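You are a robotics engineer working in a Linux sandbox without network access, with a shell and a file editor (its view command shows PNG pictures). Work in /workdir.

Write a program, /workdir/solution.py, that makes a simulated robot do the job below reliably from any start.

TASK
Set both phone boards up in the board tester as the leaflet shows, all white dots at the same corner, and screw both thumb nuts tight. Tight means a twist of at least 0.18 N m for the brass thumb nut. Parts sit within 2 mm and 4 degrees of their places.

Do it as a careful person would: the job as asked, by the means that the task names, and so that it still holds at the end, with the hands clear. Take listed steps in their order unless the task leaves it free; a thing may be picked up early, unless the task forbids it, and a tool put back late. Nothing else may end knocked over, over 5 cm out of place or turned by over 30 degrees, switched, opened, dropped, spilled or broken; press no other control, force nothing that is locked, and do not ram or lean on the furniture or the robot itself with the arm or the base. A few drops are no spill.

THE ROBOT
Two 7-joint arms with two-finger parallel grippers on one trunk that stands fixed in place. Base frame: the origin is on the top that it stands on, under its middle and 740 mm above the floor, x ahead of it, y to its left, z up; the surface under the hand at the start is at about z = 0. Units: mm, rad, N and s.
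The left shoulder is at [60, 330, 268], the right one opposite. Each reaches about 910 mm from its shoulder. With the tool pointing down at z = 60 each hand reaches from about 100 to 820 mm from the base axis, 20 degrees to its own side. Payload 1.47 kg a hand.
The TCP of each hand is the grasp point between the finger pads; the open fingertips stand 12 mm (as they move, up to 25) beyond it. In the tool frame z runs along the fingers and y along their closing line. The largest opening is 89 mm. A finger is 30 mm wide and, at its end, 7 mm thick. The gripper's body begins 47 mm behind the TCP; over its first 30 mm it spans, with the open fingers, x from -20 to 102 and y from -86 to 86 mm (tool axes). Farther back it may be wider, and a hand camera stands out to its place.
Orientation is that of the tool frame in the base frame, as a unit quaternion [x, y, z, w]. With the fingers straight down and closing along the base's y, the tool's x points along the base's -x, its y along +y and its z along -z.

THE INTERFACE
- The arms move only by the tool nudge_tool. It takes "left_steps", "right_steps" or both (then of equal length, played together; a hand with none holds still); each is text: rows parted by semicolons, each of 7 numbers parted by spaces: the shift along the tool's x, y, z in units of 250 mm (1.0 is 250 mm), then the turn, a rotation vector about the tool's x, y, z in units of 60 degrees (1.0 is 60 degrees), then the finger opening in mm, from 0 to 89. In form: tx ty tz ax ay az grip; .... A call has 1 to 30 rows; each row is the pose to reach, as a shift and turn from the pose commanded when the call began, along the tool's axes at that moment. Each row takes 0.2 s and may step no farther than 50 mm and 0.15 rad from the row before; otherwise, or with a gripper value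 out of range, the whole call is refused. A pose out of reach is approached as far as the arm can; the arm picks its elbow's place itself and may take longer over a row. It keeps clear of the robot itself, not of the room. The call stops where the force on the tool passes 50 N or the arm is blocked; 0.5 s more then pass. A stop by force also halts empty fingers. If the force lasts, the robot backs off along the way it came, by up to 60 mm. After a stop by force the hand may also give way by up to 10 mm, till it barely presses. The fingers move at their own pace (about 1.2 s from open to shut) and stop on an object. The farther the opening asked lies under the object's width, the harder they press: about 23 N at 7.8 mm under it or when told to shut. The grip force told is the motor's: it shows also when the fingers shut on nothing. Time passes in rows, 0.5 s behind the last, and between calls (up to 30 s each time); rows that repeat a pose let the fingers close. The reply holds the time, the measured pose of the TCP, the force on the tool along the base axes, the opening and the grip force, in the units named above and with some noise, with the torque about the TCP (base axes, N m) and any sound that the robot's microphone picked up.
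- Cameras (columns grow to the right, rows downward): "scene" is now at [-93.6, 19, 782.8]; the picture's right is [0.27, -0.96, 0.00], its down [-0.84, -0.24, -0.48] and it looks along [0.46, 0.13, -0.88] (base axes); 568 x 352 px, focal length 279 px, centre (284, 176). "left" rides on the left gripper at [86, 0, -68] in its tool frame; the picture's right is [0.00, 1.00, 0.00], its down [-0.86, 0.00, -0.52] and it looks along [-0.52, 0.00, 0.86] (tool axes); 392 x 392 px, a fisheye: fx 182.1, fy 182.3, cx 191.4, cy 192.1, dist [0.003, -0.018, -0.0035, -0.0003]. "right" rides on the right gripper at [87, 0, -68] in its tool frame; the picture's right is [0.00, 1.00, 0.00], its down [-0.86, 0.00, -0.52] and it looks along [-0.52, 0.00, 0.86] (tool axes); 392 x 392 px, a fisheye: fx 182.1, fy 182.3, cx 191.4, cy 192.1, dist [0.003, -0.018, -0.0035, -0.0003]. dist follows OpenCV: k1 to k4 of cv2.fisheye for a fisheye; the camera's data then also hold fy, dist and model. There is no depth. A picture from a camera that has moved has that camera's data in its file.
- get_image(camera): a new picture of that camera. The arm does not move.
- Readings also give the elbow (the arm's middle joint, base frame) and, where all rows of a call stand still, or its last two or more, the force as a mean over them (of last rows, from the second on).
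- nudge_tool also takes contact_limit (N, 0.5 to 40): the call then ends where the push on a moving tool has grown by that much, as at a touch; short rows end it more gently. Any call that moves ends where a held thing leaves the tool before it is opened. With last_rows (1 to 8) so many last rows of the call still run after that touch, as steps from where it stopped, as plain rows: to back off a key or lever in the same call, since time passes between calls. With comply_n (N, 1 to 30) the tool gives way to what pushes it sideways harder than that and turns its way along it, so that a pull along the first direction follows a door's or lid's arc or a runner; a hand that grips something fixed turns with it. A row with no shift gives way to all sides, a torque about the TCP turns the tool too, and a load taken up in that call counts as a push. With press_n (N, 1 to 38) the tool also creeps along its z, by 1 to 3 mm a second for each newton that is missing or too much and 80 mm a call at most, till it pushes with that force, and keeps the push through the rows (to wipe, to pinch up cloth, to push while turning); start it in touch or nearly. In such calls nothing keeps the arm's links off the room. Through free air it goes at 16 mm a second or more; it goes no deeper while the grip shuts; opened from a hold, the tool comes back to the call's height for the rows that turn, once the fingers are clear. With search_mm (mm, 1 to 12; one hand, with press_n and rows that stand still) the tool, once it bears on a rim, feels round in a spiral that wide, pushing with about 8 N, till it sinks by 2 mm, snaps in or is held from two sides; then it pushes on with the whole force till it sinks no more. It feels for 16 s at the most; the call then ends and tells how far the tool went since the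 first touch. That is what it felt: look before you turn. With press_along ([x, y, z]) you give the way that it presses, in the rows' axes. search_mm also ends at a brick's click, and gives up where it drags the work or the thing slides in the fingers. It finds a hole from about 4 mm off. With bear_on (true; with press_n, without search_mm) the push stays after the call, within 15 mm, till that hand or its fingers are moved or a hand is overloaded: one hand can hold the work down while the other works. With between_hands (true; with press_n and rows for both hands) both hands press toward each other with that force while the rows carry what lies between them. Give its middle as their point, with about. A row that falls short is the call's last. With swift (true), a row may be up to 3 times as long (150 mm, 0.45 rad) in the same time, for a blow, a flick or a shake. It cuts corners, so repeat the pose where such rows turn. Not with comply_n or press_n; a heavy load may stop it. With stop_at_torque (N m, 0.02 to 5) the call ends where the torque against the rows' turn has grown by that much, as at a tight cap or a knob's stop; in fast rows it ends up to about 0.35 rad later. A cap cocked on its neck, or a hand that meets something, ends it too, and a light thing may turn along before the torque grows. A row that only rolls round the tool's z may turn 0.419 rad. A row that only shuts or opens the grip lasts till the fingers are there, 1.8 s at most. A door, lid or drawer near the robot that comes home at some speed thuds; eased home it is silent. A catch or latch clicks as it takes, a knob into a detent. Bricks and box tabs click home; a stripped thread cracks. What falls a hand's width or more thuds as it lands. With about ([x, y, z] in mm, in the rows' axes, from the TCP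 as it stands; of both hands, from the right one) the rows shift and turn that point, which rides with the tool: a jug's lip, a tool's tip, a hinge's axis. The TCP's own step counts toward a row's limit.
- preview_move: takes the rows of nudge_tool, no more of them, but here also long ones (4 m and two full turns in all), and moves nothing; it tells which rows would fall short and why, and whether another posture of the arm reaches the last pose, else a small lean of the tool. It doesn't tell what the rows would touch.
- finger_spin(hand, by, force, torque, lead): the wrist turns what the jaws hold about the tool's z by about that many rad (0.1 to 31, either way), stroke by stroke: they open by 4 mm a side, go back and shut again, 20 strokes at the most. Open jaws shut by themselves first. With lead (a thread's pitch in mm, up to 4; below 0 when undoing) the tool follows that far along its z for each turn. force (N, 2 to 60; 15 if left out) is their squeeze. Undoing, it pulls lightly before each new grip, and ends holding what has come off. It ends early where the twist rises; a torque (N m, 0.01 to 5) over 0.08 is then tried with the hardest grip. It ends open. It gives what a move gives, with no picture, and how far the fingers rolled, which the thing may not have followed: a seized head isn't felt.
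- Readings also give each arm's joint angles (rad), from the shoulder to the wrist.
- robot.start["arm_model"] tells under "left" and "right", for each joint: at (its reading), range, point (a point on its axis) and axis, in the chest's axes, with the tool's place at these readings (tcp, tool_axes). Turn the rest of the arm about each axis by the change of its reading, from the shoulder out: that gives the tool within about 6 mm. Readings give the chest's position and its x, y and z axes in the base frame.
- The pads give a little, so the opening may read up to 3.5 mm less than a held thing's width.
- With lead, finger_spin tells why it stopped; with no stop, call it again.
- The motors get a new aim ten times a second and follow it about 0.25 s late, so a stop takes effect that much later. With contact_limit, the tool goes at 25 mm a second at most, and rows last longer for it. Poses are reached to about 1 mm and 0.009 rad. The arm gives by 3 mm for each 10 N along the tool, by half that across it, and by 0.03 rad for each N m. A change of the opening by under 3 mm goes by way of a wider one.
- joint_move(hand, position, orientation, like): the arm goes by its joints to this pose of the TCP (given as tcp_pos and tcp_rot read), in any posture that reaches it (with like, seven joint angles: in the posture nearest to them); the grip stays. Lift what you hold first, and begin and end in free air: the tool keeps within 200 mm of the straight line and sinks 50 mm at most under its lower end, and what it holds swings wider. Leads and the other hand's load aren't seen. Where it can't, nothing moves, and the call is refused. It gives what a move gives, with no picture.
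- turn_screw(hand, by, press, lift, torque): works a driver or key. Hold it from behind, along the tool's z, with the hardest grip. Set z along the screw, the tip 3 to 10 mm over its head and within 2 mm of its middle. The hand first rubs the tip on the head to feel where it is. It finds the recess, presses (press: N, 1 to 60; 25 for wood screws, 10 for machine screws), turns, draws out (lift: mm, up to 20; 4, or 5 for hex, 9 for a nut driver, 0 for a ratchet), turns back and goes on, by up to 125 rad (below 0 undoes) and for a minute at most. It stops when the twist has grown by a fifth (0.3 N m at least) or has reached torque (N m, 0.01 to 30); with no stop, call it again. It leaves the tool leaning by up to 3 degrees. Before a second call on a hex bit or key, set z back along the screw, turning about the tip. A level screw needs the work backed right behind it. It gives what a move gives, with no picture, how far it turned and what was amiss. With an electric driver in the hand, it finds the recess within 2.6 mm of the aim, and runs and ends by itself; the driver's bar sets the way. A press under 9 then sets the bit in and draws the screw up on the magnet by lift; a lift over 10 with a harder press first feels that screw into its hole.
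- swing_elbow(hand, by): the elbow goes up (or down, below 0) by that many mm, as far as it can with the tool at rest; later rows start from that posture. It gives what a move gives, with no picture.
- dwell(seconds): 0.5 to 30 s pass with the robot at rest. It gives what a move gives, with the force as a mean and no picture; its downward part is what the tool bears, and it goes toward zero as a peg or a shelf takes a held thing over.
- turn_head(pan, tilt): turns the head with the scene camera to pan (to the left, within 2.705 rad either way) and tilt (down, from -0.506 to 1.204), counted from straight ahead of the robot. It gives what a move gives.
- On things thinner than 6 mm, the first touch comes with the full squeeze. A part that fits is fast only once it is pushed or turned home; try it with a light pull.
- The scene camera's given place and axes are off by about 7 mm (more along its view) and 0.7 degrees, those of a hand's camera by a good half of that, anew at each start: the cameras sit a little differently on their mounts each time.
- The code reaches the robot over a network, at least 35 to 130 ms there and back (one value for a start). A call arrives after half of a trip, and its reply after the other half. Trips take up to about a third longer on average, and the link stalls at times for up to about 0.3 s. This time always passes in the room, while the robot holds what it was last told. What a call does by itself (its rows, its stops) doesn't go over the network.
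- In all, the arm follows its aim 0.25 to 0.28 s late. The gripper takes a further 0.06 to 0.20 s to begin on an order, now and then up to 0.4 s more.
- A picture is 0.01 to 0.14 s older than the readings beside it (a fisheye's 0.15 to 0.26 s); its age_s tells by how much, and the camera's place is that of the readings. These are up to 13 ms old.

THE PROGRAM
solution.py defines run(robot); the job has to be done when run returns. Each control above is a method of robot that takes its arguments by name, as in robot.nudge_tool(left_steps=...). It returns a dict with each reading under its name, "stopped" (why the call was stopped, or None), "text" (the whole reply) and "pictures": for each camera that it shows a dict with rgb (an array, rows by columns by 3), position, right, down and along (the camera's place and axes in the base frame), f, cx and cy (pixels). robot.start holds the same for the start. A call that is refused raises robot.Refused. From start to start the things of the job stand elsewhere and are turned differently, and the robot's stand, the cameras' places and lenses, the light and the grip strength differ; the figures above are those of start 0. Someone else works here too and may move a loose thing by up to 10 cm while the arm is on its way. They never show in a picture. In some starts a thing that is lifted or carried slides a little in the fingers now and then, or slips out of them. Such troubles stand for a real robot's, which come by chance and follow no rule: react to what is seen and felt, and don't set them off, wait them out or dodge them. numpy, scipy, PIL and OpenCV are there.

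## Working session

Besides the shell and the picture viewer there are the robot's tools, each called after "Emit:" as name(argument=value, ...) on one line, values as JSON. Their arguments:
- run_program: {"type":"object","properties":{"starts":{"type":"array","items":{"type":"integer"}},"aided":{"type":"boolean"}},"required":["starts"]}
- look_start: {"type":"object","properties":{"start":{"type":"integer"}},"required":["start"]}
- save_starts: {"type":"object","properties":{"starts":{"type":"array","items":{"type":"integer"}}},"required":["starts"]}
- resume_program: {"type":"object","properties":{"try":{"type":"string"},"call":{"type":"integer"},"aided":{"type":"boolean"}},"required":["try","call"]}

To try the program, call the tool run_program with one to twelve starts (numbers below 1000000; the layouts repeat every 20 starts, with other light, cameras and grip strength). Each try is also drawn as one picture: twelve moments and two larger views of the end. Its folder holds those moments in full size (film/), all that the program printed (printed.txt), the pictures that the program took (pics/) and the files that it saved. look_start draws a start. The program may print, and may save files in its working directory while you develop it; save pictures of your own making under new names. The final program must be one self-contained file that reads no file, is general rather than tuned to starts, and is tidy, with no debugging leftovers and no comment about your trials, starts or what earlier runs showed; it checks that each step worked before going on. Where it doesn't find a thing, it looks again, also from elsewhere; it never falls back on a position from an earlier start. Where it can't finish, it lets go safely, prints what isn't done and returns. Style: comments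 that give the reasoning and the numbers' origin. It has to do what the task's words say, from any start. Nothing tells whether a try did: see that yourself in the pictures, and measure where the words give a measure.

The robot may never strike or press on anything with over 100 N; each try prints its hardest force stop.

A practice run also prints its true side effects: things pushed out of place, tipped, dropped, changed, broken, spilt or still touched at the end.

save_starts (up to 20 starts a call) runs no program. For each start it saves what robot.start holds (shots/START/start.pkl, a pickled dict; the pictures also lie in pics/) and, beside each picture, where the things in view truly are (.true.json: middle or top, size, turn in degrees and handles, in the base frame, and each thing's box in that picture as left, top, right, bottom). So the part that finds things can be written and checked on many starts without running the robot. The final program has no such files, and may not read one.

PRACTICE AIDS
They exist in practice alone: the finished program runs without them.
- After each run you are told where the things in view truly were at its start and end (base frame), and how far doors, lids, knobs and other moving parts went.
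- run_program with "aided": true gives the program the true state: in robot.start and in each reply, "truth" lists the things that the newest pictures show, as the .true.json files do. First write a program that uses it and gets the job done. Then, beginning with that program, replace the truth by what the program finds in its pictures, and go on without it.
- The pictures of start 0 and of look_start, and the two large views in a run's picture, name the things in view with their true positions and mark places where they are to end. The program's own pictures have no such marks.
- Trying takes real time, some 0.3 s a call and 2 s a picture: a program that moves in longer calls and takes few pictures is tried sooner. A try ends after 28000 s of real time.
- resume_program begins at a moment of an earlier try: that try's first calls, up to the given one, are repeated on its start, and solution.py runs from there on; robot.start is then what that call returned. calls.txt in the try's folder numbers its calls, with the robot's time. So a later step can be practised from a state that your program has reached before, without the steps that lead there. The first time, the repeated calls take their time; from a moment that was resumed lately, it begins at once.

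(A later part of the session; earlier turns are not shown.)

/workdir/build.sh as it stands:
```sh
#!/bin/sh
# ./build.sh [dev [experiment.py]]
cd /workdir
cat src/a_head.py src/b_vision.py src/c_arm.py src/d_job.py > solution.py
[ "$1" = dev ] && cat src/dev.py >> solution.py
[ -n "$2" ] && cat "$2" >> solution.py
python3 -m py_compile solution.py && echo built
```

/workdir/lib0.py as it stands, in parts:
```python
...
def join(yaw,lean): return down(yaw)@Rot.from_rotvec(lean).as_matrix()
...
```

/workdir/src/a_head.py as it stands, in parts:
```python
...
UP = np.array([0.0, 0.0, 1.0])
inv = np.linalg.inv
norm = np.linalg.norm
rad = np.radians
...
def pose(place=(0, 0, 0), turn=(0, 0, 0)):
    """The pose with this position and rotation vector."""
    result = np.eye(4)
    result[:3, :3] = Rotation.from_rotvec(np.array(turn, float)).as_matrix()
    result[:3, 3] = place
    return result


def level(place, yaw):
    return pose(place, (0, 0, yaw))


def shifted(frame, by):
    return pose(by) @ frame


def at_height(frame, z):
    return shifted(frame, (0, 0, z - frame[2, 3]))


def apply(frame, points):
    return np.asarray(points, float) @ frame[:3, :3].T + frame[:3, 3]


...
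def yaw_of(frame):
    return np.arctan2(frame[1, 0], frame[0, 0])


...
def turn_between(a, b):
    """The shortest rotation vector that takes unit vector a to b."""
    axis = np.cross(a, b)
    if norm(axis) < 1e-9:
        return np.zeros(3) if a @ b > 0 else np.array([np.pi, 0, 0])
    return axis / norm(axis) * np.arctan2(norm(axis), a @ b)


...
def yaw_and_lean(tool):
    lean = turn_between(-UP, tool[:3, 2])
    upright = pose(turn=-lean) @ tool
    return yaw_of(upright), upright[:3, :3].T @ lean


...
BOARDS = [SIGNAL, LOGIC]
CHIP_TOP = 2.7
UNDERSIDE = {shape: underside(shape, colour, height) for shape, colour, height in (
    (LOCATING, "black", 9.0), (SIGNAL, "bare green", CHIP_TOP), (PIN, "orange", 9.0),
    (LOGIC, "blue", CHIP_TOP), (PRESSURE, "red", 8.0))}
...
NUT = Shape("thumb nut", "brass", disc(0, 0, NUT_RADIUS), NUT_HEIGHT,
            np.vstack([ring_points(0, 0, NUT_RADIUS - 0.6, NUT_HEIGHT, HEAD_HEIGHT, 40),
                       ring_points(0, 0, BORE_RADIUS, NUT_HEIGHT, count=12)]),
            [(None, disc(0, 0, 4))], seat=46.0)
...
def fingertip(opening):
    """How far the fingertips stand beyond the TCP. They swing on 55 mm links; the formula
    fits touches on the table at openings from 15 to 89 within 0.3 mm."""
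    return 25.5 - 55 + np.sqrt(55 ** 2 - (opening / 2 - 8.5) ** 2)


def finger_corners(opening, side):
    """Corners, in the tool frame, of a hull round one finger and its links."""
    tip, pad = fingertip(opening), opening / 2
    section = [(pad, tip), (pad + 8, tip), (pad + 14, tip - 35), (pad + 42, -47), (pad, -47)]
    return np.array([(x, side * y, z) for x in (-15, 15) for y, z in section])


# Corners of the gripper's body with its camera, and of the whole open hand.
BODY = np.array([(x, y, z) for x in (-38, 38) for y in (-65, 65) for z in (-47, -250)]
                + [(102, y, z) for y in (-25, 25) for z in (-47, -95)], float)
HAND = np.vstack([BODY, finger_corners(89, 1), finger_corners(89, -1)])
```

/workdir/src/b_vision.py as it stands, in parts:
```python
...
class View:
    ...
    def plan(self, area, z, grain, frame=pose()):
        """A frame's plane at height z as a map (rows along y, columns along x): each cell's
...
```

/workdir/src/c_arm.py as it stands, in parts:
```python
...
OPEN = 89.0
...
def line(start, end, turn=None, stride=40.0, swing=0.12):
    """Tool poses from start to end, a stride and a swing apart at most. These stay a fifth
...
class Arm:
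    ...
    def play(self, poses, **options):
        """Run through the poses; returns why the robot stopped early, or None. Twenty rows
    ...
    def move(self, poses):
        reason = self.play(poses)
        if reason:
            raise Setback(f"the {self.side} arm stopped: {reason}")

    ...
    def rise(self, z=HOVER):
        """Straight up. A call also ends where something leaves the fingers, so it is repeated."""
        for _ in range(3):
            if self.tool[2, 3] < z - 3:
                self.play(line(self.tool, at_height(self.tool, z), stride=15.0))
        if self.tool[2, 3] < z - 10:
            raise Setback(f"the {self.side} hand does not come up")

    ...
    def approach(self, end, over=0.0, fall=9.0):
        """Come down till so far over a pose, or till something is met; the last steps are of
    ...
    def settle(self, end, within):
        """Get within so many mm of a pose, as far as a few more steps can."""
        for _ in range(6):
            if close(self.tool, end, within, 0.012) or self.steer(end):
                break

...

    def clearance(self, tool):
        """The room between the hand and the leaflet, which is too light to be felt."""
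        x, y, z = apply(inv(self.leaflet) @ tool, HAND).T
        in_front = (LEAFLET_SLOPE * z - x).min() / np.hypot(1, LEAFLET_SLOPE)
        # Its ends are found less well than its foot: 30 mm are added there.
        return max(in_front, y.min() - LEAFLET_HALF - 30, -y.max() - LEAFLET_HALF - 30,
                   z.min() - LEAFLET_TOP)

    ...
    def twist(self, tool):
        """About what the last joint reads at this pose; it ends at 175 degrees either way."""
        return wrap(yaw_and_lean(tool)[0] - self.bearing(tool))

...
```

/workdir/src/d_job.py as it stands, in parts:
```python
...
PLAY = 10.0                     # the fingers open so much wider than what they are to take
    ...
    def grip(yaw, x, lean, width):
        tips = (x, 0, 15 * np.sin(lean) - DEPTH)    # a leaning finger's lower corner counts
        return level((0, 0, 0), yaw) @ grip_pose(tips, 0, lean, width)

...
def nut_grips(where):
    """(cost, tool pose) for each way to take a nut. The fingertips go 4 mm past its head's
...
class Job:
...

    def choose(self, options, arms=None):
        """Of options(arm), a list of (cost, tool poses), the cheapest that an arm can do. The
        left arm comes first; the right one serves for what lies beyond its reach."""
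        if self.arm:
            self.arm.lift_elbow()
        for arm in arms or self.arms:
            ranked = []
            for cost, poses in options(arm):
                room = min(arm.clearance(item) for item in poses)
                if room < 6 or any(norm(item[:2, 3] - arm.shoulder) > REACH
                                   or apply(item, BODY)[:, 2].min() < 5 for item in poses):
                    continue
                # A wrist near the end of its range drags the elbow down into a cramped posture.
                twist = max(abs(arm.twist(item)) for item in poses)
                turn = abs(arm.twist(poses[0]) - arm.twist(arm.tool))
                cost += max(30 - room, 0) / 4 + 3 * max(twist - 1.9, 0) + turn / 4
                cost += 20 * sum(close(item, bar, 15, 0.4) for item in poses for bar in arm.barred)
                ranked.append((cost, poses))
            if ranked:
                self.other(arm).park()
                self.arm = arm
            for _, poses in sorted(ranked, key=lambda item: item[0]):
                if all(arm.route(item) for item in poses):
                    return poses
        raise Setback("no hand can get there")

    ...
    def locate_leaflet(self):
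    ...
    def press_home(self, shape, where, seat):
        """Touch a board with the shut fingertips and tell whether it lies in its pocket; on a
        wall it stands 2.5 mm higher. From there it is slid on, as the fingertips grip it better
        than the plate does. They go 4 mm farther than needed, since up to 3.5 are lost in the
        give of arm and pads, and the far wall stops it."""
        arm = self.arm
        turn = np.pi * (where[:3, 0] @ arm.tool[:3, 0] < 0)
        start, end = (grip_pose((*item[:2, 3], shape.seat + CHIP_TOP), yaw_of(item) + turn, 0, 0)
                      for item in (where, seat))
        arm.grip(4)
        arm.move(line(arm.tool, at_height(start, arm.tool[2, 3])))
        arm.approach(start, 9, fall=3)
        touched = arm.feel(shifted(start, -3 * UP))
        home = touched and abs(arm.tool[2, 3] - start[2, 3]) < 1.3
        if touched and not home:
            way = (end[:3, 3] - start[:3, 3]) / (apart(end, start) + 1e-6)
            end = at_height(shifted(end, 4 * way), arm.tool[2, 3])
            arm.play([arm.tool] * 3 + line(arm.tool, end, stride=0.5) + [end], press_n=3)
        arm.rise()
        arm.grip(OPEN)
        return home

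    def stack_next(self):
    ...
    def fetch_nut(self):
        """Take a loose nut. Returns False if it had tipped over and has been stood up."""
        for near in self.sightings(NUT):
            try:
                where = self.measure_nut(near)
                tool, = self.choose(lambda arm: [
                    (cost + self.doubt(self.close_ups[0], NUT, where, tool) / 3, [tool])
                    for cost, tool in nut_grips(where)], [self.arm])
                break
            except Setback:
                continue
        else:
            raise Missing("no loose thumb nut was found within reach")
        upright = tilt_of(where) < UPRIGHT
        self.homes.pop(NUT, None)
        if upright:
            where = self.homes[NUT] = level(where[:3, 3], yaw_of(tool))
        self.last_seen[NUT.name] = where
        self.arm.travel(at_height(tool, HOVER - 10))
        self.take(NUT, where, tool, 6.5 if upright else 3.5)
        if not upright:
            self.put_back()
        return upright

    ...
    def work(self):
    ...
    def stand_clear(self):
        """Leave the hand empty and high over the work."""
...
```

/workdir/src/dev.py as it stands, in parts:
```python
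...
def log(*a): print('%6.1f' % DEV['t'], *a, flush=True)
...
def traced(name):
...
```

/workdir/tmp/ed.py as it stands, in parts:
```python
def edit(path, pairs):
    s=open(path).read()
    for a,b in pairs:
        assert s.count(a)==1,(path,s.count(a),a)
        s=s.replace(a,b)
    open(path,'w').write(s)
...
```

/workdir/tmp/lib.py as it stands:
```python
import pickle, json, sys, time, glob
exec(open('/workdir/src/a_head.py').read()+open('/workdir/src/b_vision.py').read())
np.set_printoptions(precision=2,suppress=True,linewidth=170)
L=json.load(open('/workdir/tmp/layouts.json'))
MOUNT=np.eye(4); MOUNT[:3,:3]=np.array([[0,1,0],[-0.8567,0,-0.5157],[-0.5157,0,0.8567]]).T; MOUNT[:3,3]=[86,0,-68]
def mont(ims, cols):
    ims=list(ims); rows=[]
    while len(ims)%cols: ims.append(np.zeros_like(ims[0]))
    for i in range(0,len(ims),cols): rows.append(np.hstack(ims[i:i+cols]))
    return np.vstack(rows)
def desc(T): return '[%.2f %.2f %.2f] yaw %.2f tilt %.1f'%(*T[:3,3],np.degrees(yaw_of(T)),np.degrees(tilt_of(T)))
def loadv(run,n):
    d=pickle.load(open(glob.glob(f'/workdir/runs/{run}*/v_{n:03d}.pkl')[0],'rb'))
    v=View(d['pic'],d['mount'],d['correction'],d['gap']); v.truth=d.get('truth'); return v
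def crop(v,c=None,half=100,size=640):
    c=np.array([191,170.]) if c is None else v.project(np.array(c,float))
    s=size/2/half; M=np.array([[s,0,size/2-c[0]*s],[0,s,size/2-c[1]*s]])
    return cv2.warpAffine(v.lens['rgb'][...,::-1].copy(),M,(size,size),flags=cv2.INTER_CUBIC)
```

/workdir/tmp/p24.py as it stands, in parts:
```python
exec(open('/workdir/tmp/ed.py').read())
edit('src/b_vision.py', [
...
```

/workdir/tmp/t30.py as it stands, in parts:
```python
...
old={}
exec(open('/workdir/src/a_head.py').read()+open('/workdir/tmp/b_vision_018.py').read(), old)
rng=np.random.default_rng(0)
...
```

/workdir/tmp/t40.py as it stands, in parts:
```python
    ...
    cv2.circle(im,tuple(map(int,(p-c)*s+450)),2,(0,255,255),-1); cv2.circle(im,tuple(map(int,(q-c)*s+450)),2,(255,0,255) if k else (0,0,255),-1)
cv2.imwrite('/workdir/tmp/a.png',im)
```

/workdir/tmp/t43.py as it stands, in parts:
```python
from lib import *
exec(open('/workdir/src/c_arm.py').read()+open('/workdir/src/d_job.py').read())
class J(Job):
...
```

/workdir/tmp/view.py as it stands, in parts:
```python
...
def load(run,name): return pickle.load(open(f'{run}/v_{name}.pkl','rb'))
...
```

View /workdir/shots/57/pics/000_scene.png

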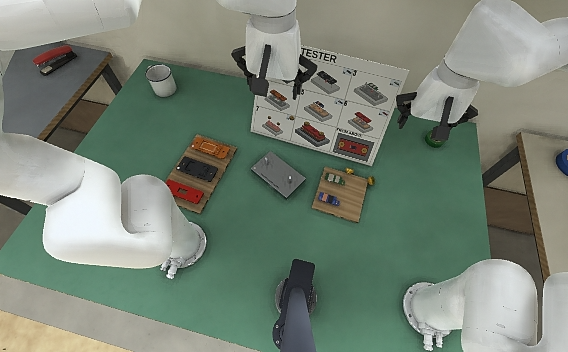

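```bash
cd /workdir && cat > tmp/t50.py <<'EOF'
import pickle, sys
exec(''.join(open('/workdir/src/%s.py'%n).read() for n in ('a_head','b_vision','c_arm','d_job')))
np.set_printoptions(precision=2,suppress=True,linewidth=170)
class R: pass
r=R(); r.start=pickle.load(open('/workdir/shots/57/start.pkl','rb'))
job=Job(r); job.locate_leaflet()
print('leaflet', job.leaflet[:3,3], np.degrees(yaw_of(job.leaflet)))
where=pose((388.6,-145.4,3.9), turn_between(UP, np.array([-0.13,-0.82,0.56])/norm([-0.13,-0.82,0.56])))
for arm in job.arms:
  for cost,tool in nut_grips(where):
    y,l=yaw_and_lean(tool)
    print(arm.side,'cost %.1f'%cost, tool[:3,3], 'yaw %.0f lean %.0f'%(np.degrees(y),np.degrees(l[1])), 'room %.1f'%arm.clearance(tool), 'reach %.0f'%norm(tool[:2,3]-arm.shoulder), 'body %.0f'%apply(tool,BODY)[:,2].min(), 'twist %.2f'%arm.twist(tool))
  break
EOF
python3 tmp/t50.py; sed -n 219,232p runs/025_start57/printed.txt | cut -c1-250
```

```text
leaflet [456.  56.   0.] -4.5
left cost 1.3 [ 386.1 -161.2   29.8] yaw -99 lean -20 room 2.9 reach 590 body 39 twist -0.74
left cost 3.1 [ 387.42 -152.85   32.88] yaw -99 lean -20 room 3.6 reach 583 body 42 twist -0.75
left cost 3.1 [ 384.77 -169.55   28.92] yaw -99 lean -20 room 3.1 reach 596 body 38 twist -0.73
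left cost 1.2 [ 386.66 -157.65   30.76] yaw -99 lean -10 room 4.6 reach 587 body 59 twist -0.75
left cost 3.0 [ 388.05 -148.9    32.33] yaw -99 lean -10 room 4.7 reach 580 body 61 twist -0.76
left cost 3.0 [ 385.27 -166.41   29.2 ] yaw -99 lean -10 room 4.5 reach 593 body 58 twist -0.74
left cost 1.0 [ 387.24 -154.     31.09] yaw -99 lean 0 room 3.3 reach 584 body 78 twist -0.75
left cost 2.8 [ 388.65 -145.11   31.09] yaw -99 lean 0 room 2.7 reach 578 body 78 twist -0.76
left cost 2.8 [ 385.83 -162.89   31.09] yaw -99 lean 0 room 3.9 reach 591 body 78 twist -0.74
left cost 3.0 [ 388.1  -148.55   30.36] yaw -99 lean 15 room -0.7 reach 580 body 66 twist -0.76
left cost 4.8 [ 389.46 -139.96   28.34] yaw -99 lean 15 room -2.2 reach 574 body 64 twist -0.77
left cost 4.8 [ 386.74 -157.13   32.69] yaw -99 lean 15 room 1.0 reach 587 body 68 twist -0.75
left cost 5.9 [ 388.91 -143.47   29.42] yaw -99 lean 30 room -5.9 reach 577 body 51 twist -0.76
left cost 7.7 [ 390.13 -135.77   29.42] yaw -99 lean 30 room -6.4 reach 571 body 51 twist -0.77
left cost 7.7 [ 387.69 -151.17   32.73] yaw -99 lean 30 room -3.8 reach 582 body 54 twist -0.76
left cost 9.8 [ 388.38 -146.8    29.8 ] yaw 81 lean -20 room -2.4 reach 579 body 39 twist 2.38
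left cost 11.6 [ 387.05 -155.15   32.88] yaw 81 lean -20 room -0.4 reach 585 body 42 twist 2.39
left cost 11.6 [ 389.7  -138.44   28.92] yaw 81 lean -20 room -3.4 reach 573 body 38 twist 2.37
left cost 7.9 [ 387.82 -150.34   30.76] yaw 81 lean -10 room 0.9 reach 582 body 59 twist 2.39
left cost 9.7 [ 386.43 -159.1    32.33] yaw 81 lean -10 room 2.2 reach 588 body 61 twist 2.40
left cost 9.7 [ 389.2  -141.59   29.2 ] yaw 81 lean -10 room -0.5 reach 575 body 58 twist 2.37
left cost 6.0 [ 387.24 -154.     31.09] yaw 81 lean 0 room 3.3 reach 584 body 78 twist 2.39
left cost 7.8 [ 385.83 -162.89   31.09] yaw 81 lean 0 room 3.9 reach 591 body 78 twist 2.40
left cost 7.8 [ 388.65 -145.11   31.09] yaw 81 lean 0 room 2.7 reach 578 body 78 twist 2.38
left cost 4.2 [ 386.37 -159.45   30.36] yaw 81 lean 15 room 3.9 reach 588 body 66 twist 2.40
left cost 6.0 [ 385.01 -168.03   28.34] yaw 81 lean 15 room 3.6 reach 595 body 64 twist 2.41
left cost 6.0 [ 387.73 -150.86   32.69] yaw 81 lean 15 room 4.3 reach 582 body 68 twist 2.39
left cost 2.3 [ 385.57 -164.52   29.42] yaw 81 lean 30 room 0.8 reach 592 body 51 twist 2.40
left cost 4.1 [ 384.35 -172.22   29.42] yaw 81 lean 30 room 1.3 reach 598 body 51 twist 2.41
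left cost 4.1 [ 386.79 -156.83   32.73] yaw 81 lean 30 room 1.7 reach 586 body 54 twist 2.39
 304.7 >> fetch_nut
 304.7    spot thumb nut ['0.47 [390. -74.]', '0.43 [ 378. -140.]']
 304.7    spot thumb nut ['0.65 [ 380. -156.]', '0.50 [394. -86.]']
 308.9 #302 look 26 left [394.1 -89.4 98.1] yaw -108.2 lean [-0.4 -0.4] j7 -62 elbow z 520 
 308.9    spot thumb nut ['0.71 [ 388. -154.]', '0.54 [402. -84.]', '0.15 [270. -32.]', '0.14 [388. -30.]']
 311.8 #307 look 27 left [387.7 -154.7 90.7] yaw -108.3 lean [ 0.2 -0.2] j7 -58 elbow z 493 
 311.8    fit_nut [388.86 -145.06 5.93] yaw 5.08 tilt 55.6 axis [-0.06 -0.82  0.56] misfit 0.0132 TRUE [388.0, -151.0] yaw 118.0 tilt 50 z [-6.0, 29.0]
 311.8    fit_edges thumb nut(u) [388.96 -153.40 4.65] yaw 0.00 tilt 0.0 q 0.48 n 48 TRUE [388.0, -151.0] yaw 118.0 tilt 50 z [-6.0, 29.0] 
 311.8    fit_edges thumb nut [389.19 -153.28 -2.21] yaw -0.00 tilt 0.0 q 0.61 n 46 TRUE [388.0, -151.0] yaw 118.0 tilt 50 z [-6.0, 29.0] 
 311.8 SETBACK no hand can get there
 315.7 #312 look 28 left [399.6 -17.5 99.8] yaw -102.6 lean [-0.3  0.4] j7 -62 elbow z 539 
 315.7    spot thumb nut ['0.49 [402. -82.]', '0.47 [ 388. -154.]', '0.14 [272. -12.]', '0.13 [390. -22.]']
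 319.0 #317 look 29 left [402.8 -83.1 90.5] yaw -131.3 lean [ 0.  -0.4] j7 -85 elbow z 519 
 319.0    fit_nut [398.29 -81.84 6.44] yaw 29.19 tilt 61.5 axis [ 0.88 -0.03  0.48] misfit 0.0200 TRUE [405.0, -82.0] yaw -87.0 tilt 55 z [-6.0, 29.0]
```

```bash
cd /workdir && cp src/d_job.py tmp/d_job_025.py && cp src/c_arm.py tmp/c_arm_025.py && cp src/a_head.py tmp/a_head_025.py && cat tmp/ed.py && grep -n "HAND" src/*.py && awk '/>> take logic/{f=1} f' runs/025_start40/printed.txt | head -110 | cut -c1-210
```

```text
def edit(path, pairs):
    s=open(path).read()
    for a,b in pairs:
        assert s.count(a)==1,(path,s.count(a),a)
        s=s.replace(a,b)
    open(path,'w').write(s)
def between(path,a,b):
    s=open(path).read(); i=s.index(a); return s[i:s.index(b,i)]
src/a_head.py:253:HAND = np.vstack([BODY, finger_corners(89, 1), finger_corners(89, -1)])
src/b_vision.py:268:IN_HAND = (1e-3, 0.5, 5, 1e-4, 0.002, 1e-4)
src/c_arm.py:177:        x, y, z = apply(inv(self.leaflet) @ tool, HAND).T
src/d_job.py:131:        fit = best_fit([view], self.shape, starts, IN_HAND)
 229.4 >> take logic board   8.0
 232.2   grip 36.0 gap 35.8 force 0.0 F [0.0, -0.3, -0.1] z 101.1
 238.7 #216   approach in 5 calls miss [0.26 0.   0.18] rot [-0.02 -0.16  0.23]
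 241.6 #217   feel from [ 0.26  0.   15.83] free miss [ 0.46 -0.4   0.33] rot [-0.07  0.09 -0.18] z 36.0 F [0.1, 0.8, 0.2] gap 35.8
 241.6   settle in 0 calls miss [ 0.46 -0.4  -0.32]
 243.3   grip 18.0 gap 25.9 force 27.3 F [0.1, -0.5, 0.2] z 36.1
 244.1 #220 look 20 left [419.5 -68.0 35.6] yaw 78.9 lean [ 0. -0.] j7 125 elbow z 501 
 244.1    best_fit logic board [419.76 -69.50 16.54] yaw -100.99 tilt 1.2 q 0.98
 244.1    note held says [419.51 -67.75 16.52] yaw -101.13 tilt 0.1 bias [-1.67  0.58 -0.02] TRUE [419.0, -69.0] yaw -101.0 tilt 0 z [17.0, 20.0]
 253.8 #226 look 21 left [262.8 58.6 100.4] yaw -95.0 lean [-0.2  0.1] j7 -44 elbow z 566 
 253.8    best_fit logic board [262.46 59.98 81.20] yaw 85.15 tilt 1.3 q 0.86
 253.8 SLIDE logic board [-0.00 0.00 -0.10] yaw 0.00 tilt 0.0 q 0.86
 253.8    follow held says [262.68 58.29 81.19] yaw 85.00 tilt 0.3 bias [-1.67  0.37 -0.02] TRUE [262.0, 59.0] yaw 85.0 tilt 0 z [82.0, 85.0]
 253.8    fit_edges tester base [257.45 23.42 0.45] yaw 84.48 tilt 0.0 q 0.96 n 99 TRUE [256.0, 22.0] yaw 85.0 tilt 0 z [0.0, 58.0] 
 253.8    fit_edges pin plate [257.70 23.87 29.45] yaw 84.50 tilt 0.0 q 0.94 n 78 TRUE [257.0, 23.0] yaw 84.0 tilt 0 z [29.0, 38.0] 
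 259.8 #232   approach in 5 calls miss [-0.32  0.8  -0.72] rot [-0.12 -0.15 -0.02]
 261.4 #233   feel from [-0.32  0.8   6.78] TOUCH miss [ 0.68 -1.    3.98] rot [ 0.37 -0.17 -0.02] z 63.3 F [0.3, -0.6, 0.7] gap 25.9
 266.2   settle in 6 calls miss [ 0.48 -0.2   0.2 ]
 267.4   grip 36.0 gap 35.6 force 0.1 F [0.8, 0.6, 1.4] z 62.6
 270.4   grip 89.0 gap 88.5 force 0.1 F [-0.8, -0.3, 0.4] z 99.7
 270.4 >> sits logic board
 273.0 #248 look 22 left [261.8 59.8 99.4] yaw -95.5 lean [-0.3 -0.3] j7 -45 elbow z 564 
 273.0    fit_edges tester base [257.32 23.33 -0.15] yaw 84.47 tilt 0.0 q 0.94 n 117 TRUE [256.0, 22.0] yaw 85.0 tilt 0 z [0.0, 58.0] 
 273.0    fit_edges pin plate [257.07 23.69 28.85] yaw 84.53 tilt 0.0 q 0.85 n 97 TRUE [256.0, 23.0] yaw 85.0 tilt 0 z [29.0, 38.0] 
 273.0 OFF logic board [2.73 -2.06 0.00] yaw 0.36 tilt 0.0 q 0.72  TRUE [259.0, 24.0] yaw 85.0 tilt 0 z [38.0, 41.0]
 273.0    fit_edges logic board [259.38 26.22 34.85] yaw 84.89 tilt 0.0 q 0.72 n 63 TRUE [259.0, 24.0] yaw 85.0 tilt 0 z [38.0, 41.0] 
 273.0    spot logic board ['0.68 [259.07  25.69]']
 273.0    measure logic board [259.00 23.96 39.38] yaw 84.60 tilt 2.2 q 0.98 n 85 TRUE [259.0, 24.0] yaw 85.0 tilt 0 z [38.0, 41.0] 
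 273.0 >> press_home logic board  
 276.2   grip 4.0 gap 5.0 force 0.0 F [0.0, -0.3, 0.1] z 99.9
 280.0 #253   approach in 3 calls miss [ 0.2  -0.26 -0.54] rot [-0.15  0.33 -0.2 ]
 282.0 #254   feel from [ 0.2  -0.26 11.46] TOUCH miss [ 0.6  -0.86  6.16] rot [-0.09 -0.24  0.45] z 65.7 F [-0.6, -0.4, -0.1] gap 5.0
 289.6   grip 89.0 gap 88.6 force 0.1 F [-0.3, -0.4, 0.0] z 99.2
 289.6 << press_home False
 292.2 #263 look 23 left [262.4 58.1 99.3] yaw -95.6 lean [-0.1 -0.3] j7 -44 elbow z 565 
 292.2    fit_edges tester base [257.36 23.24 0.12] yaw 84.49 tilt 0.0 q 0.94 n 116 TRUE [256.0, 22.0] yaw 85.0 tilt 0 z [0.0, 58.0] 
 292.2    fit_edges pin plate [257.12 23.52 29.12] yaw 84.62 tilt 0.0 q 0.89 n 101 TRUE [256.0, 23.0] yaw 85.0 tilt 0 z [29.0, 38.0] 
 292.2 OFF logic board [0.78 -3.14 0.00] yaw 1.45 tilt 0.0 q 0.77  TRUE [259.0, 23.0] yaw 85.0 tilt 7 z [35.0, 42.0]
 292.2    fit_edges logic board [260.32 24.00 35.12] yaw 86.07 tilt 0.0 q 0.77 n 67 TRUE [259.0, 23.0] yaw 85.0 tilt 7 z [35.0, 42.0] 
 292.2    spot logic board ['0.53 [259.12  25.52]']
 292.2    measure logic board [260.17 22.89 38.29] yaw 85.63 tilt 7.1 q 0.94 n 82 TRUE [259.0, 23.0] yaw 85.0 tilt 7 z [35.0, 42.0] 
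 292.2 >> press_home logic board  
 294.9   grip 4.0 gap 3.2 force 0.0 F [0.3, -0.3, -0.6] z 99.5
 298.7 #268   approach in 3 calls miss [ 0.13  0.31 -0.34] rot [-0.07  0.25  0.24]
 300.9 #269   feel from [ 0.13  0.31 11.66] TOUCH miss [0.13 0.51 5.86] rot [-0.17 -0.32  0.24] z 65.4 F [-0.2, 0.3, 0.8] gap 3.2
 308.7   grip 89.0 gap 88.5 force 0.1 F [-0.8, 0.0, -0.7] z 99.2
 308.7 << press_home False
 311.3 #278 look 24 left [260.5 58.1 98.4] yaw -95.5 lean [-0.3  0. ] j7 -45 elbow z 568 
 311.3    fit_edges tester base [257.20 23.04 0.09] yaw 84.49 tilt 0.0 q 0.94 n 116 TRUE [256.0, 22.0] yaw 85.0 tilt 0 z [0.0, 58.0] 
 311.3    fit_edges pin plate [256.90 22.80 29.09] yaw 84.57 tilt 0.0 q 0.89 n 101 TRUE [256.0, 22.0] yaw 85.0 tilt 0 z [29.0, 38.0] 
 311.3 OFF logic board [0.79 -2.58 0.00] yaw 0.72 tilt 0.0 q 0.86  TRUE [259.0, 22.0] yaw 85.0 tilt 7 z [35.0, 42.0]
 311.3    fit_edges logic board [259.55 23.35 35.09] yaw 85.29 tilt 0.0 q 0.86 n 75 TRUE [259.0, 22.0] yaw 85.0 tilt 7 z [35.0, 42.0] 
 311.3    spot logic board ['0.54 [258.9  24.8]']
 311.3    measure logic board [259.46 22.63 36.99] yaw 85.16 tilt 7.1 q 1.00 n 87 TRUE [259.0, 22.0] yaw 85.0 tilt 7 z [35.0, 42.0] 
 311.3 >> press_home logic board  
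 314.4   grip 4.0 gap 4.4 force 0.1 F [0.9, 0.4, 0.8] z 98.6
 318.1 #283   approach in 3 calls miss [ 0.44  0.07 -0.34] rot [-0.33 -0.15 -0.11]
 320.2 #284   feel from [ 0.44  0.07 11.66] TOUCH miss [ 0.64 -1.13  6.06] rot [ 0.16 -0.01 -0.11] z 65.6 F [-1.5, 1.0, 1.2] gap 4.4
 328.0   grip 89.0 gap 88.7 force 0.1 F [0.1, -0.2, -0.4] z 99.1
 328.0 << press_home False
 330.6 #293 look 25 left [262.5 57.9 99.7] yaw -95.4 lean [-0.  -0.1] j7 -45 elbow z 564 
 330.6    fit_edges tester base [257.33 23.12 -0.03] yaw 84.49 tilt 0.0 q 0.93 n 115 TRUE [256.0, 22.0] yaw 85.0 tilt 0 z [0.0, 58.0] 
 330.6    fit_edges pin plate [257.10 23.38 28.97] yaw 84.55 tilt 0.0 q 0.85 n 97 TRUE [256.0, 23.0] yaw 85.0 tilt 0 z [29.0, 38.0] 
 330.6 OFF logic board [0.36 -1.96 0.00] yaw 0.36 tilt 0.0 q 0.89  TRUE [258.0, 22.0] yaw 85.0 tilt 7 z [35.0, 41.0]
 330.6    fit_edges logic board [259.09 23.55 34.97] yaw 84.91 tilt 0.0 q 0.89 n 77 TRUE [258.0, 22.0] yaw 85.0 tilt 7 z [35.0, 41.0] 
 330.6 >> press_home logic board  
 332.9   grip 4.0 gap 3.3 force 0.0 F [0.0, -0.4, 0.3] z 100.1
 336.7 #298   approach in 3 calls miss [ 0.31  0.15 -0.54] rot [0.25 0.07 0.14]
 338.8 #299   feel from [ 0.31  0.15 11.46] TOUCH miss [-0.59 -0.45  5.56] rot [-0.08 -0.08  0.14] z 65.1 F [0.6, -0.2, 0.4] gap 3.3
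 346.1   grip 89.0 gap 88.9 force 0.1 F [0.0, 1.3, -0.3] z 99.3
 346.1 << press_home False
 346.1 << sits False
 346.1 SETBACK the logic board is not in its place
Trying again: the logic board is not in its place
 346.1 >> recover
 346.9   grip 100.9 gap 88.9 force 0.0 F [0.0, 0.3, 1.0] z 99.3
 347.8   grip 89.0 gap 88.9 force 0.1 F [0.0, 0.1, 0.5] z 99.3
 350.6 #312 look 26 left [265.5 77.0 98.6] yaw -95.4 lean [ 0.2 -0. ] j7 -47 elbow z 563 
 350.6    spot logic board ['0.56 [258.23  23.63]']
 350.6    measure logic board [259.18 22.68 36.95] yaw 84.72 tilt 8.6 q 0.97 n 94 TRUE [258.0, 22.0] yaw 85.0 tilt 7 z [35.0, 41.0] 
 350.6 >> second_look  logic board  
 354.0 #319 look 27 left [256.7 23.0 98.4] yaw -95.2 lean [8.8 1.6] j7 -31 elbow z 566 
 354.0    measure logic board [259.06 22.74 36.80] yaw 84.81 tilt 8.2 q 0.96 n 162 TRUE [258.0, 22.0] yaw 85.0 tilt 7 z [35.0, 41.0] 
 354.0 >> sits logic board
 357.2 #325 look 28 left [262.3 59.7 100.0] yaw -95.2 lean [0.2 0. ] j7 -45 elbow z 566 
 357.2    fit_edges tester base [257.34 23.25 -0.02] yaw 84.50 tilt 0.0 q 0.94 n 116 TRUE [256.0, 22.0] yaw 85.0 tilt 0 z [0.0, 58.0] 
 357.2    fit_edges pin plate [257.08 23.15 28.98] yaw 84.56 tilt 0.0 q 0.87 n 99 TRUE [256.0, 22.0] yaw 85.0 tilt 0 z [29.0, 38.0] 
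 357.2 OFF logic board [0.39 -1.94 0.00] yaw 0.40 tilt 0.0 q 0.90  TRUE [258.0, 22.0] yaw 85.0 tilt 7 z [35.0, 41.0]
 357.2    fit_edges logic board [259.05 23.35 34.98] yaw 84.96 tilt 0.0 q 0.90 n 87 TRUE [258.0, 22.0] yaw 85.0 tilt 7 z [35.0, 41.0] 
 357.2 >> press_home logic board  
 359.3   grip 4.0 gap 3.8 force 0.0 F [0.4, 0.4, -0.5] z 100.4
 363.5 #330   approach in 3 calls miss [-0.05 -0.25 -0.44] rot [ 0.08 -0.08 -0.15]
 365.3 #331   feel from [-0.05 -0.25 11.56] TOUCH miss [0.25 0.25 5.96] rot [ 0.08 -0.08 -0.15] z 65.5 F [0.1, 0.0, 0.6] gap 3.8
 372.6   grip 89.0 gap 89.0 force 0.0 F [-0.4, -0.1, -0.6] z 99.8
 372.6 << press_home False
 375.2 #340 look 29 left [261.7 58.0 98.4] yaw -95.2 lean [ 0.2 -0. ] j7 -45 elbow z 565 
 375.2    fit_edges tester base [257.33 23.40 0.04] yaw 84.46 tilt 0.0 q 0.94 n 116 TRUE [256.0, 22.0] yaw 85.0 tilt 0 z [0.0, 58.0] 
 375.2    fit_edges pin plate [256.99 22.93 29.04] yaw 84.54 tilt 0.0 q 0.92 n 105 TRUE [256.0, 22.0] yaw 85.0 tilt 0 z [29.0, 38.0] 
 375.2 OFF logic board [0.21 -1.63 0.00] yaw 0.06 tilt 0.0 q 0.87  TRUE [257.0, 22.0] yaw 85.0 tilt 7 z [35.0, 41.0]
 375.2    fit_edges logic board [258.63 22.98 35.04] yaw 84.60 tilt 0.0 q 0.87 n 84 TRUE [257.0, 22.0] yaw 85.0 tilt 7 z [35.0, 41.0] 
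 375.2 >> press_home logic board  
 377.4   grip 4.0 gap 4.8 force 0.1 F [-1.0, 0.3, -0.4] z 98.8
 380.9 #345   approach in 3 calls miss [ 0.67 -0.18  0.46] rot [ 0.15 -0.17 -0.19]
 382.9 #346   feel from [ 0.67 -0.18 12.46] TOUCH miss [0.57 0.72 5.96] rot [ 0.08 -0.08 -0.28] z 65.5 F [0.3, 0.2, 0.0] gap 4.8
 390.2   grip 89.0 gap 88.7 force 0.0 F [-0.5, -0.5, 0.8] z 99.5
 390.2 << press_home False
 392.7 #355 look 30 left [261.0 59.2 100.1] yaw -95.5 lean [-0.1  0. ] j7 -46 elbow z 566 
 392.7    fit_edges tester base [257.27 23.34 -0.24] yaw 84.52 tilt 0.0 q 0.93 n 115 TRUE [256.0, 22.0] yaw 85.0 tilt 0 z [0.0, 58.0] 
 392.7    fit_edges pin plate [256.95 22.96 28.76] yaw 84.58 tilt 0.0 q 0.86 n 98 TRUE [256.0, 22.0] yaw 85.0 tilt 0 z [29.0, 38.0] 
 392.7 OFF logic board [-0.18 -1.58 0.00] yaw 0.17 tilt 0.0 q 0.88  TRUE [257.0, 22.0] yaw 85.0 tilt 7 z [35.0, 41.0]
```

```bash
cd /workdir && grep -n "measure \(pin\|locating\) plate" runs/025_start40/printed.txt | head -4 | cut -c1-200; grep -n "look [0-9]* " runs/025_start40/printed.txt | head -22 | cut -c1-120
```

```text
23:  35.2    measure locating plate [370.57 289.50 15.86] yaw -102.86 tilt 0.0 q 0.92 n 110 TRUE [370.0, 289.0] yaw -103.0 tilt 0 z [17.0, 26.0] 
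27:  44.1    measure locating plate [370.63 288.74 15.60] yaw -102.87 tilt 0.0 q 0.83 n 100 TRUE [370.0, 289.0] yaw -103.0 tilt 0 z [17.0, 26.0] 
102: 162.8    measure pin plate [453.57 270.49 16.71] yaw -102.89 tilt 0.0 q 0.89 n 102 TRUE [453.0, 270.0] yaw -103.0 tilt 0 z [17.0, 26.0] 
106: 171.8    measure pin plate [453.50 269.91 17.07] yaw -102.92 tilt 0.0 q 0.90 n 103 TRUE [453.0, 270.0] yaw -103.0 tilt 0 z [17.0, 26.0] 
4:  14.9 #9 look 1 left [222.0 20.6 198.7] yaw 44.8 lean [-0.2 10.2] j7 93 elbow z 528 
7:  18.1 #14 look 2 left [227.8 16.4 100.9] yaw 45.8 lean [0.4 9.9] j7 100 elbow z 550 
8:  23.5 #19 look 3 left [228.1 30.6 99.1] yaw -57.6 lean [ 0.4 10.2] j7 -9 elbow z 560 
9:  28.9 #24 look 4 left [307.7 14.3 100.0] yaw -160.9 lean [ 0.1 10.3] j7 -123 elbow z 560 
21:  35.2 #32 look 5 left [379.2 330.2 100.2] yaw -100.0 lean [-0.  -0.2] j7 -96 elbow z 564 
25:  44.1 #41 look 6 left [363.4 254.5 99.1] yaw 77.3 lean [-0.2 -0. ] j7 81 elbow z 560 
29:  44.1 >> second_look  locating plate  
37:  59.5 #56 look 7 left [371.0 289.6 32.6] yaw 77.2 lean [-0.1  0.2] j7 82 elbow z 565 
40:  69.1 #62 look 8 left [262.4 57.6 99.8] yaw -95.4 lean [0.3 0.4] j7 -47 elbow z 564 
52:  86.5 #80 look 9 left [262.7 58.8 100.5] yaw -95.5 lean [0.1 0.2] j7 -48 elbow z 562 
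59:  99.2 #89 look 10 left [485.1 -135.0 99.8] yaw 82.3 lean [-0.2  0.1] j7 131 elbow z 465 
63:  99.2 >> second_look  signal board  
71: 115.7 #105 look 11 left [490.9 -81.4 35.7] yaw 79.1 lean [-0.1  0.1] j7 124 elbow z 465 
74: 125.3 #111 look 12 left [262.3 57.4 98.1] yaw -95.5 lean [-0.1  0.1] j7 -47 elbow z 567 
86: 145.3 #133 look 13 left [261.7 59.9 99.2] yaw -95.6 lean [ 0.4 -0. ] j7 -47 elbow z 567 
100: 162.8 #149 look 14 left [466.9 306.9 97.6] yaw -104.0 lean [0.  0.2] j7 -101 elbow z 562 
104: 171.8 #158 look 15 left [446.8 236.1 100.4] yaw 76.8 lean [-0.2 -0. ] j7 90 elbow z 560 
108: 171.8 >> second_look  pin plate  
116: 187.0 #173 look 16 left [454.0 271.1 34.8] yaw 76.9 lean [0.  0.3] j7 85 elbow z 551 
119: 196.6 #179 look 17 left [262.2 60.4 99.9] yaw -95.3 lean [0.2 0.1] j7 -44 elbow z 565 
131: 215.2 #197 look 18 left [261.6 58.6 98.4] yaw -95.3 lean [0.2 0.2] j7 -44 elbow z 566 
138: 229.4 #206 look 19 left [408.5 -120.3 100.7] yaw 74.6 lean [-0.2  0.2] j7 127 elbow z 504 
```

```bash
cd /workdir && cat > tmp/t51.py <<'EOF'
from lib import *
def rect(run,n,where,z,area=(-64,64,-30,30),g=0.125):
    v=loadv(run,n); _,im,_=v.plan(area,z,g,where)
    im=np.clip(im*1.1,0,255).astype(np.uint8)[...,::-1].copy()
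    for x in range(-60,61,10):
        u=int((x-area[0])/g); cv2.line(im,(u,0),(u,14),(255,255,255),1); cv2.putText(im,str(x),(u-10,28),0,0.4,(255,255,255),1)
    for y in range(-25,26,5):
        u=int((y-area[2])/g); cv2.line(im,(0,u),(14,u),(255,255,255),1); cv2.putText(im,str(y),(16,u+4),0,0.4,(255,255,255),1)
    return im
a=rect('025_start40',18,level((257.1,23.5,29),rad(84.55)),9)
b=rect('025_start40',9,level((257.1,23.5,20),rad(84.55)),9)
cv2.imwrite('tmp/a.png',np.vstack([a,b]))
EOF
python3 tmp/t51.py
```

```text
(no output)
```

View /workdir/tmp/a.png

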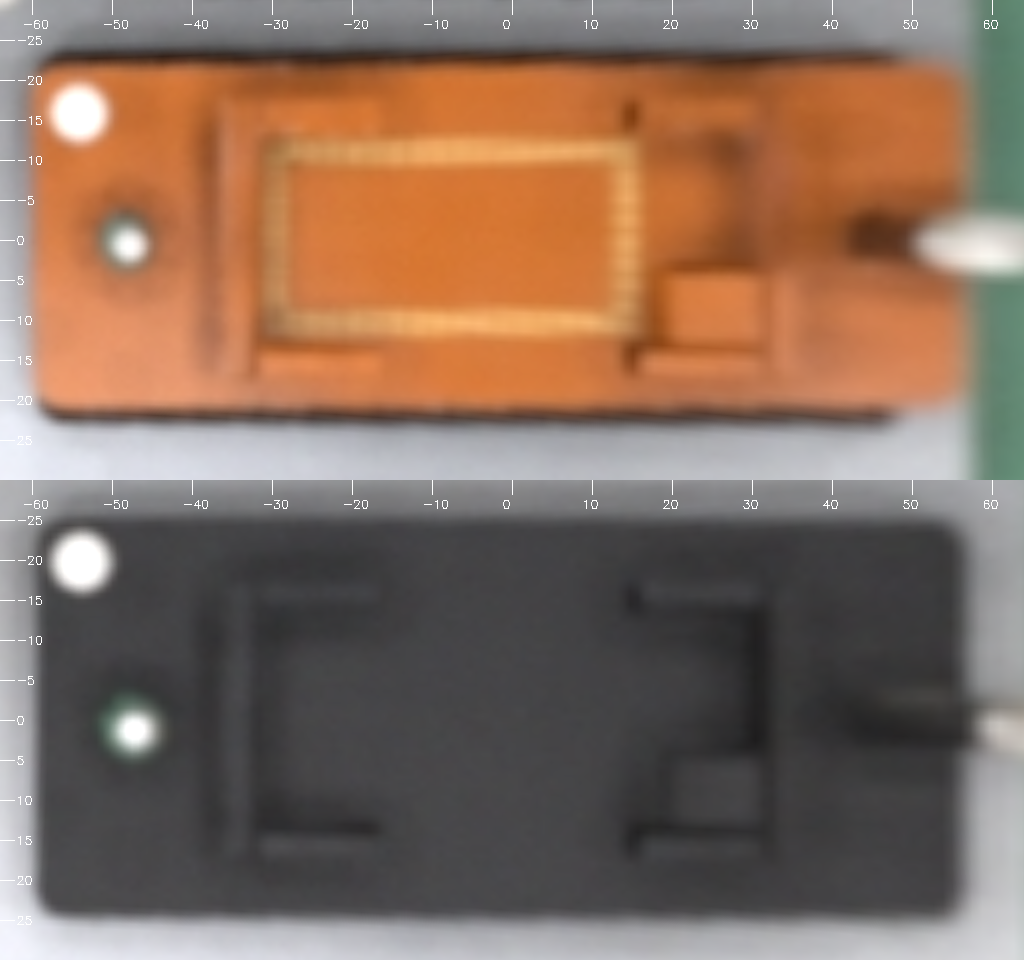

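```bash
cd /workdir && cat > tmp/p1.py <<'EOF'
exec(open('/workdir/tmp/ed.py').read())
edit('/workdir/src/a_head.py', [
('''# Corners of the gripper's body with its camera, and of the whole open hand.
''','''# Corners of the gripper's body with its camera.
'''),
('''HAND = np.vstack([BODY, finger_corners(89, 1), finger_corners(89, -1)])
''',''),
])
edit('/workdir/src/c_arm.py', [
('''    def clearance(self, tool):
        """The room between the hand and the leaflet, which is too light to be felt."""
        x, y, z = apply(inv(self.leaflet) @ tool, HAND).T
''','''    def clearance(self, tool, opening=OPEN):
        """The room between the hand and the leaflet, which is too light to be felt."""
        hand = np.vstack([BODY, finger_corners(opening, 1), finger_corners(opening, -1)])
        x, y, z = apply(inv(self.leaflet) @ tool, hand).T
'''),
])
edit('/workdir/src/d_job.py', [
('''    def choose(self, options, arms=None):
''','''    def choose(self, options, arms=None, opening=OPEN):
'''),
('''                room = min(arm.clearance(item) for item in poses)
''','''                room = min(arm.clearance(item, opening) for item in poses)
'''),
('''                    for cost, tool in nut_grips(where)], [self.arm])
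''','''                    for cost, tool in nut_grips(where)], [self.arm], NUT.width + 2 * PLAY)
'''),
('''            arm.play([arm.tool] * 3 + line(arm.tool, end, stride=0.5) + [end], press_n=3)
        arm.rise()
        arm.grip(OPEN)
        return home
''','''            arm.play([arm.tool] * 3 + line(arm.tool, slid, stride=0.5) + [slid], press_n=3)
            self.square_up(shape, end)
        arm.rise()
        arm.grip(OPEN)
        return home

    def square_up(self, shape, over_seat):
        """A board with one long edge up on a wall hardly slides. The fingers close 1 mm over
        the walls: they push that edge in, and pass over a board that lies in its pocket."""
        arm = self.arm
        tool = at_height(over_seat, shape.seat + WALL + 1 + fingertip(shape.width))
        arm.rise(arm.tool[2, 3] + 9)
        arm.grip(shape.width + PLAY)
        arm.move(line(arm.tool, at_height(tool, arm.tool[2, 3])))
        arm.approach(tool, fall=6)
        if arm.tool[2, 3] < tool[2, 3] + 1.5:
            arm.settle(tool, 0.6)
            arm.grip(shape.width - 6)
            arm.grip(shape.width + PLAY)
'''),
('''            end = at_height(shifted(end, 4 * way), arm.tool[2, 3])
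''','''            slid = at_height(shifted(end, 4 * way), arm.tool[2, 3])
'''),
])
edit('/workdir/src/a_head.py', [
('''CHIP_TOP = 2.7
''','''CHIP_TOP = 2.7
WALL = 3.0      # the height of the walls round a board's pocket
'''),
])
EOF
python3 tmp/p1.py && ls tmp/e*.py && cat > tmp/e30.py <<'EOF'

def experiment(robot):
    """Boards are let go off their seats on purpose, to try the coaxing."""
    job = Job(robot)
    rng = np.random.default_rng(int(abs(robot.start['left_tcp_pos'][0]) * 10))
    aim = Job.aim
    def off_aim(self, place):
        if self.load.shape in BOARDS:
            dy = rng.choice([-1, 1]) * rng.uniform(1.3, 3.0)
            dx = rng.choice([0, 0, -1, 1]) * rng.uniform(1.3, 3.0)
            dyaw = rng.choice([0, 0, -1, 1]) * rad(rng.uniform(2, 5))
            log('OFFSET on purpose', dx, dy, np.degrees(dyaw))
            place = place @ level((dx, dy, 0), dyaw)
        return aim(self, place)
    Job.aim = off_aim
    step = Job.step
    def short(self):
        if self.stacked == 4:
            self.turns = []
        else:
            step(self)
    Job.step = short
    traced('square_up')
    try:
        job.work()
    finally:
        job.stand_clear()
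EOF
./build.sh dev tmp/e30.py
```

```text
tmp/e1.py
tmp/e2.py
tmp/e3.py
tmp/e4.py
tmp/e40.py
tmp/e5.py
tmp/e6.py
tmp/e7.py
tmp/e8.py
tmp/ed.py
built
```

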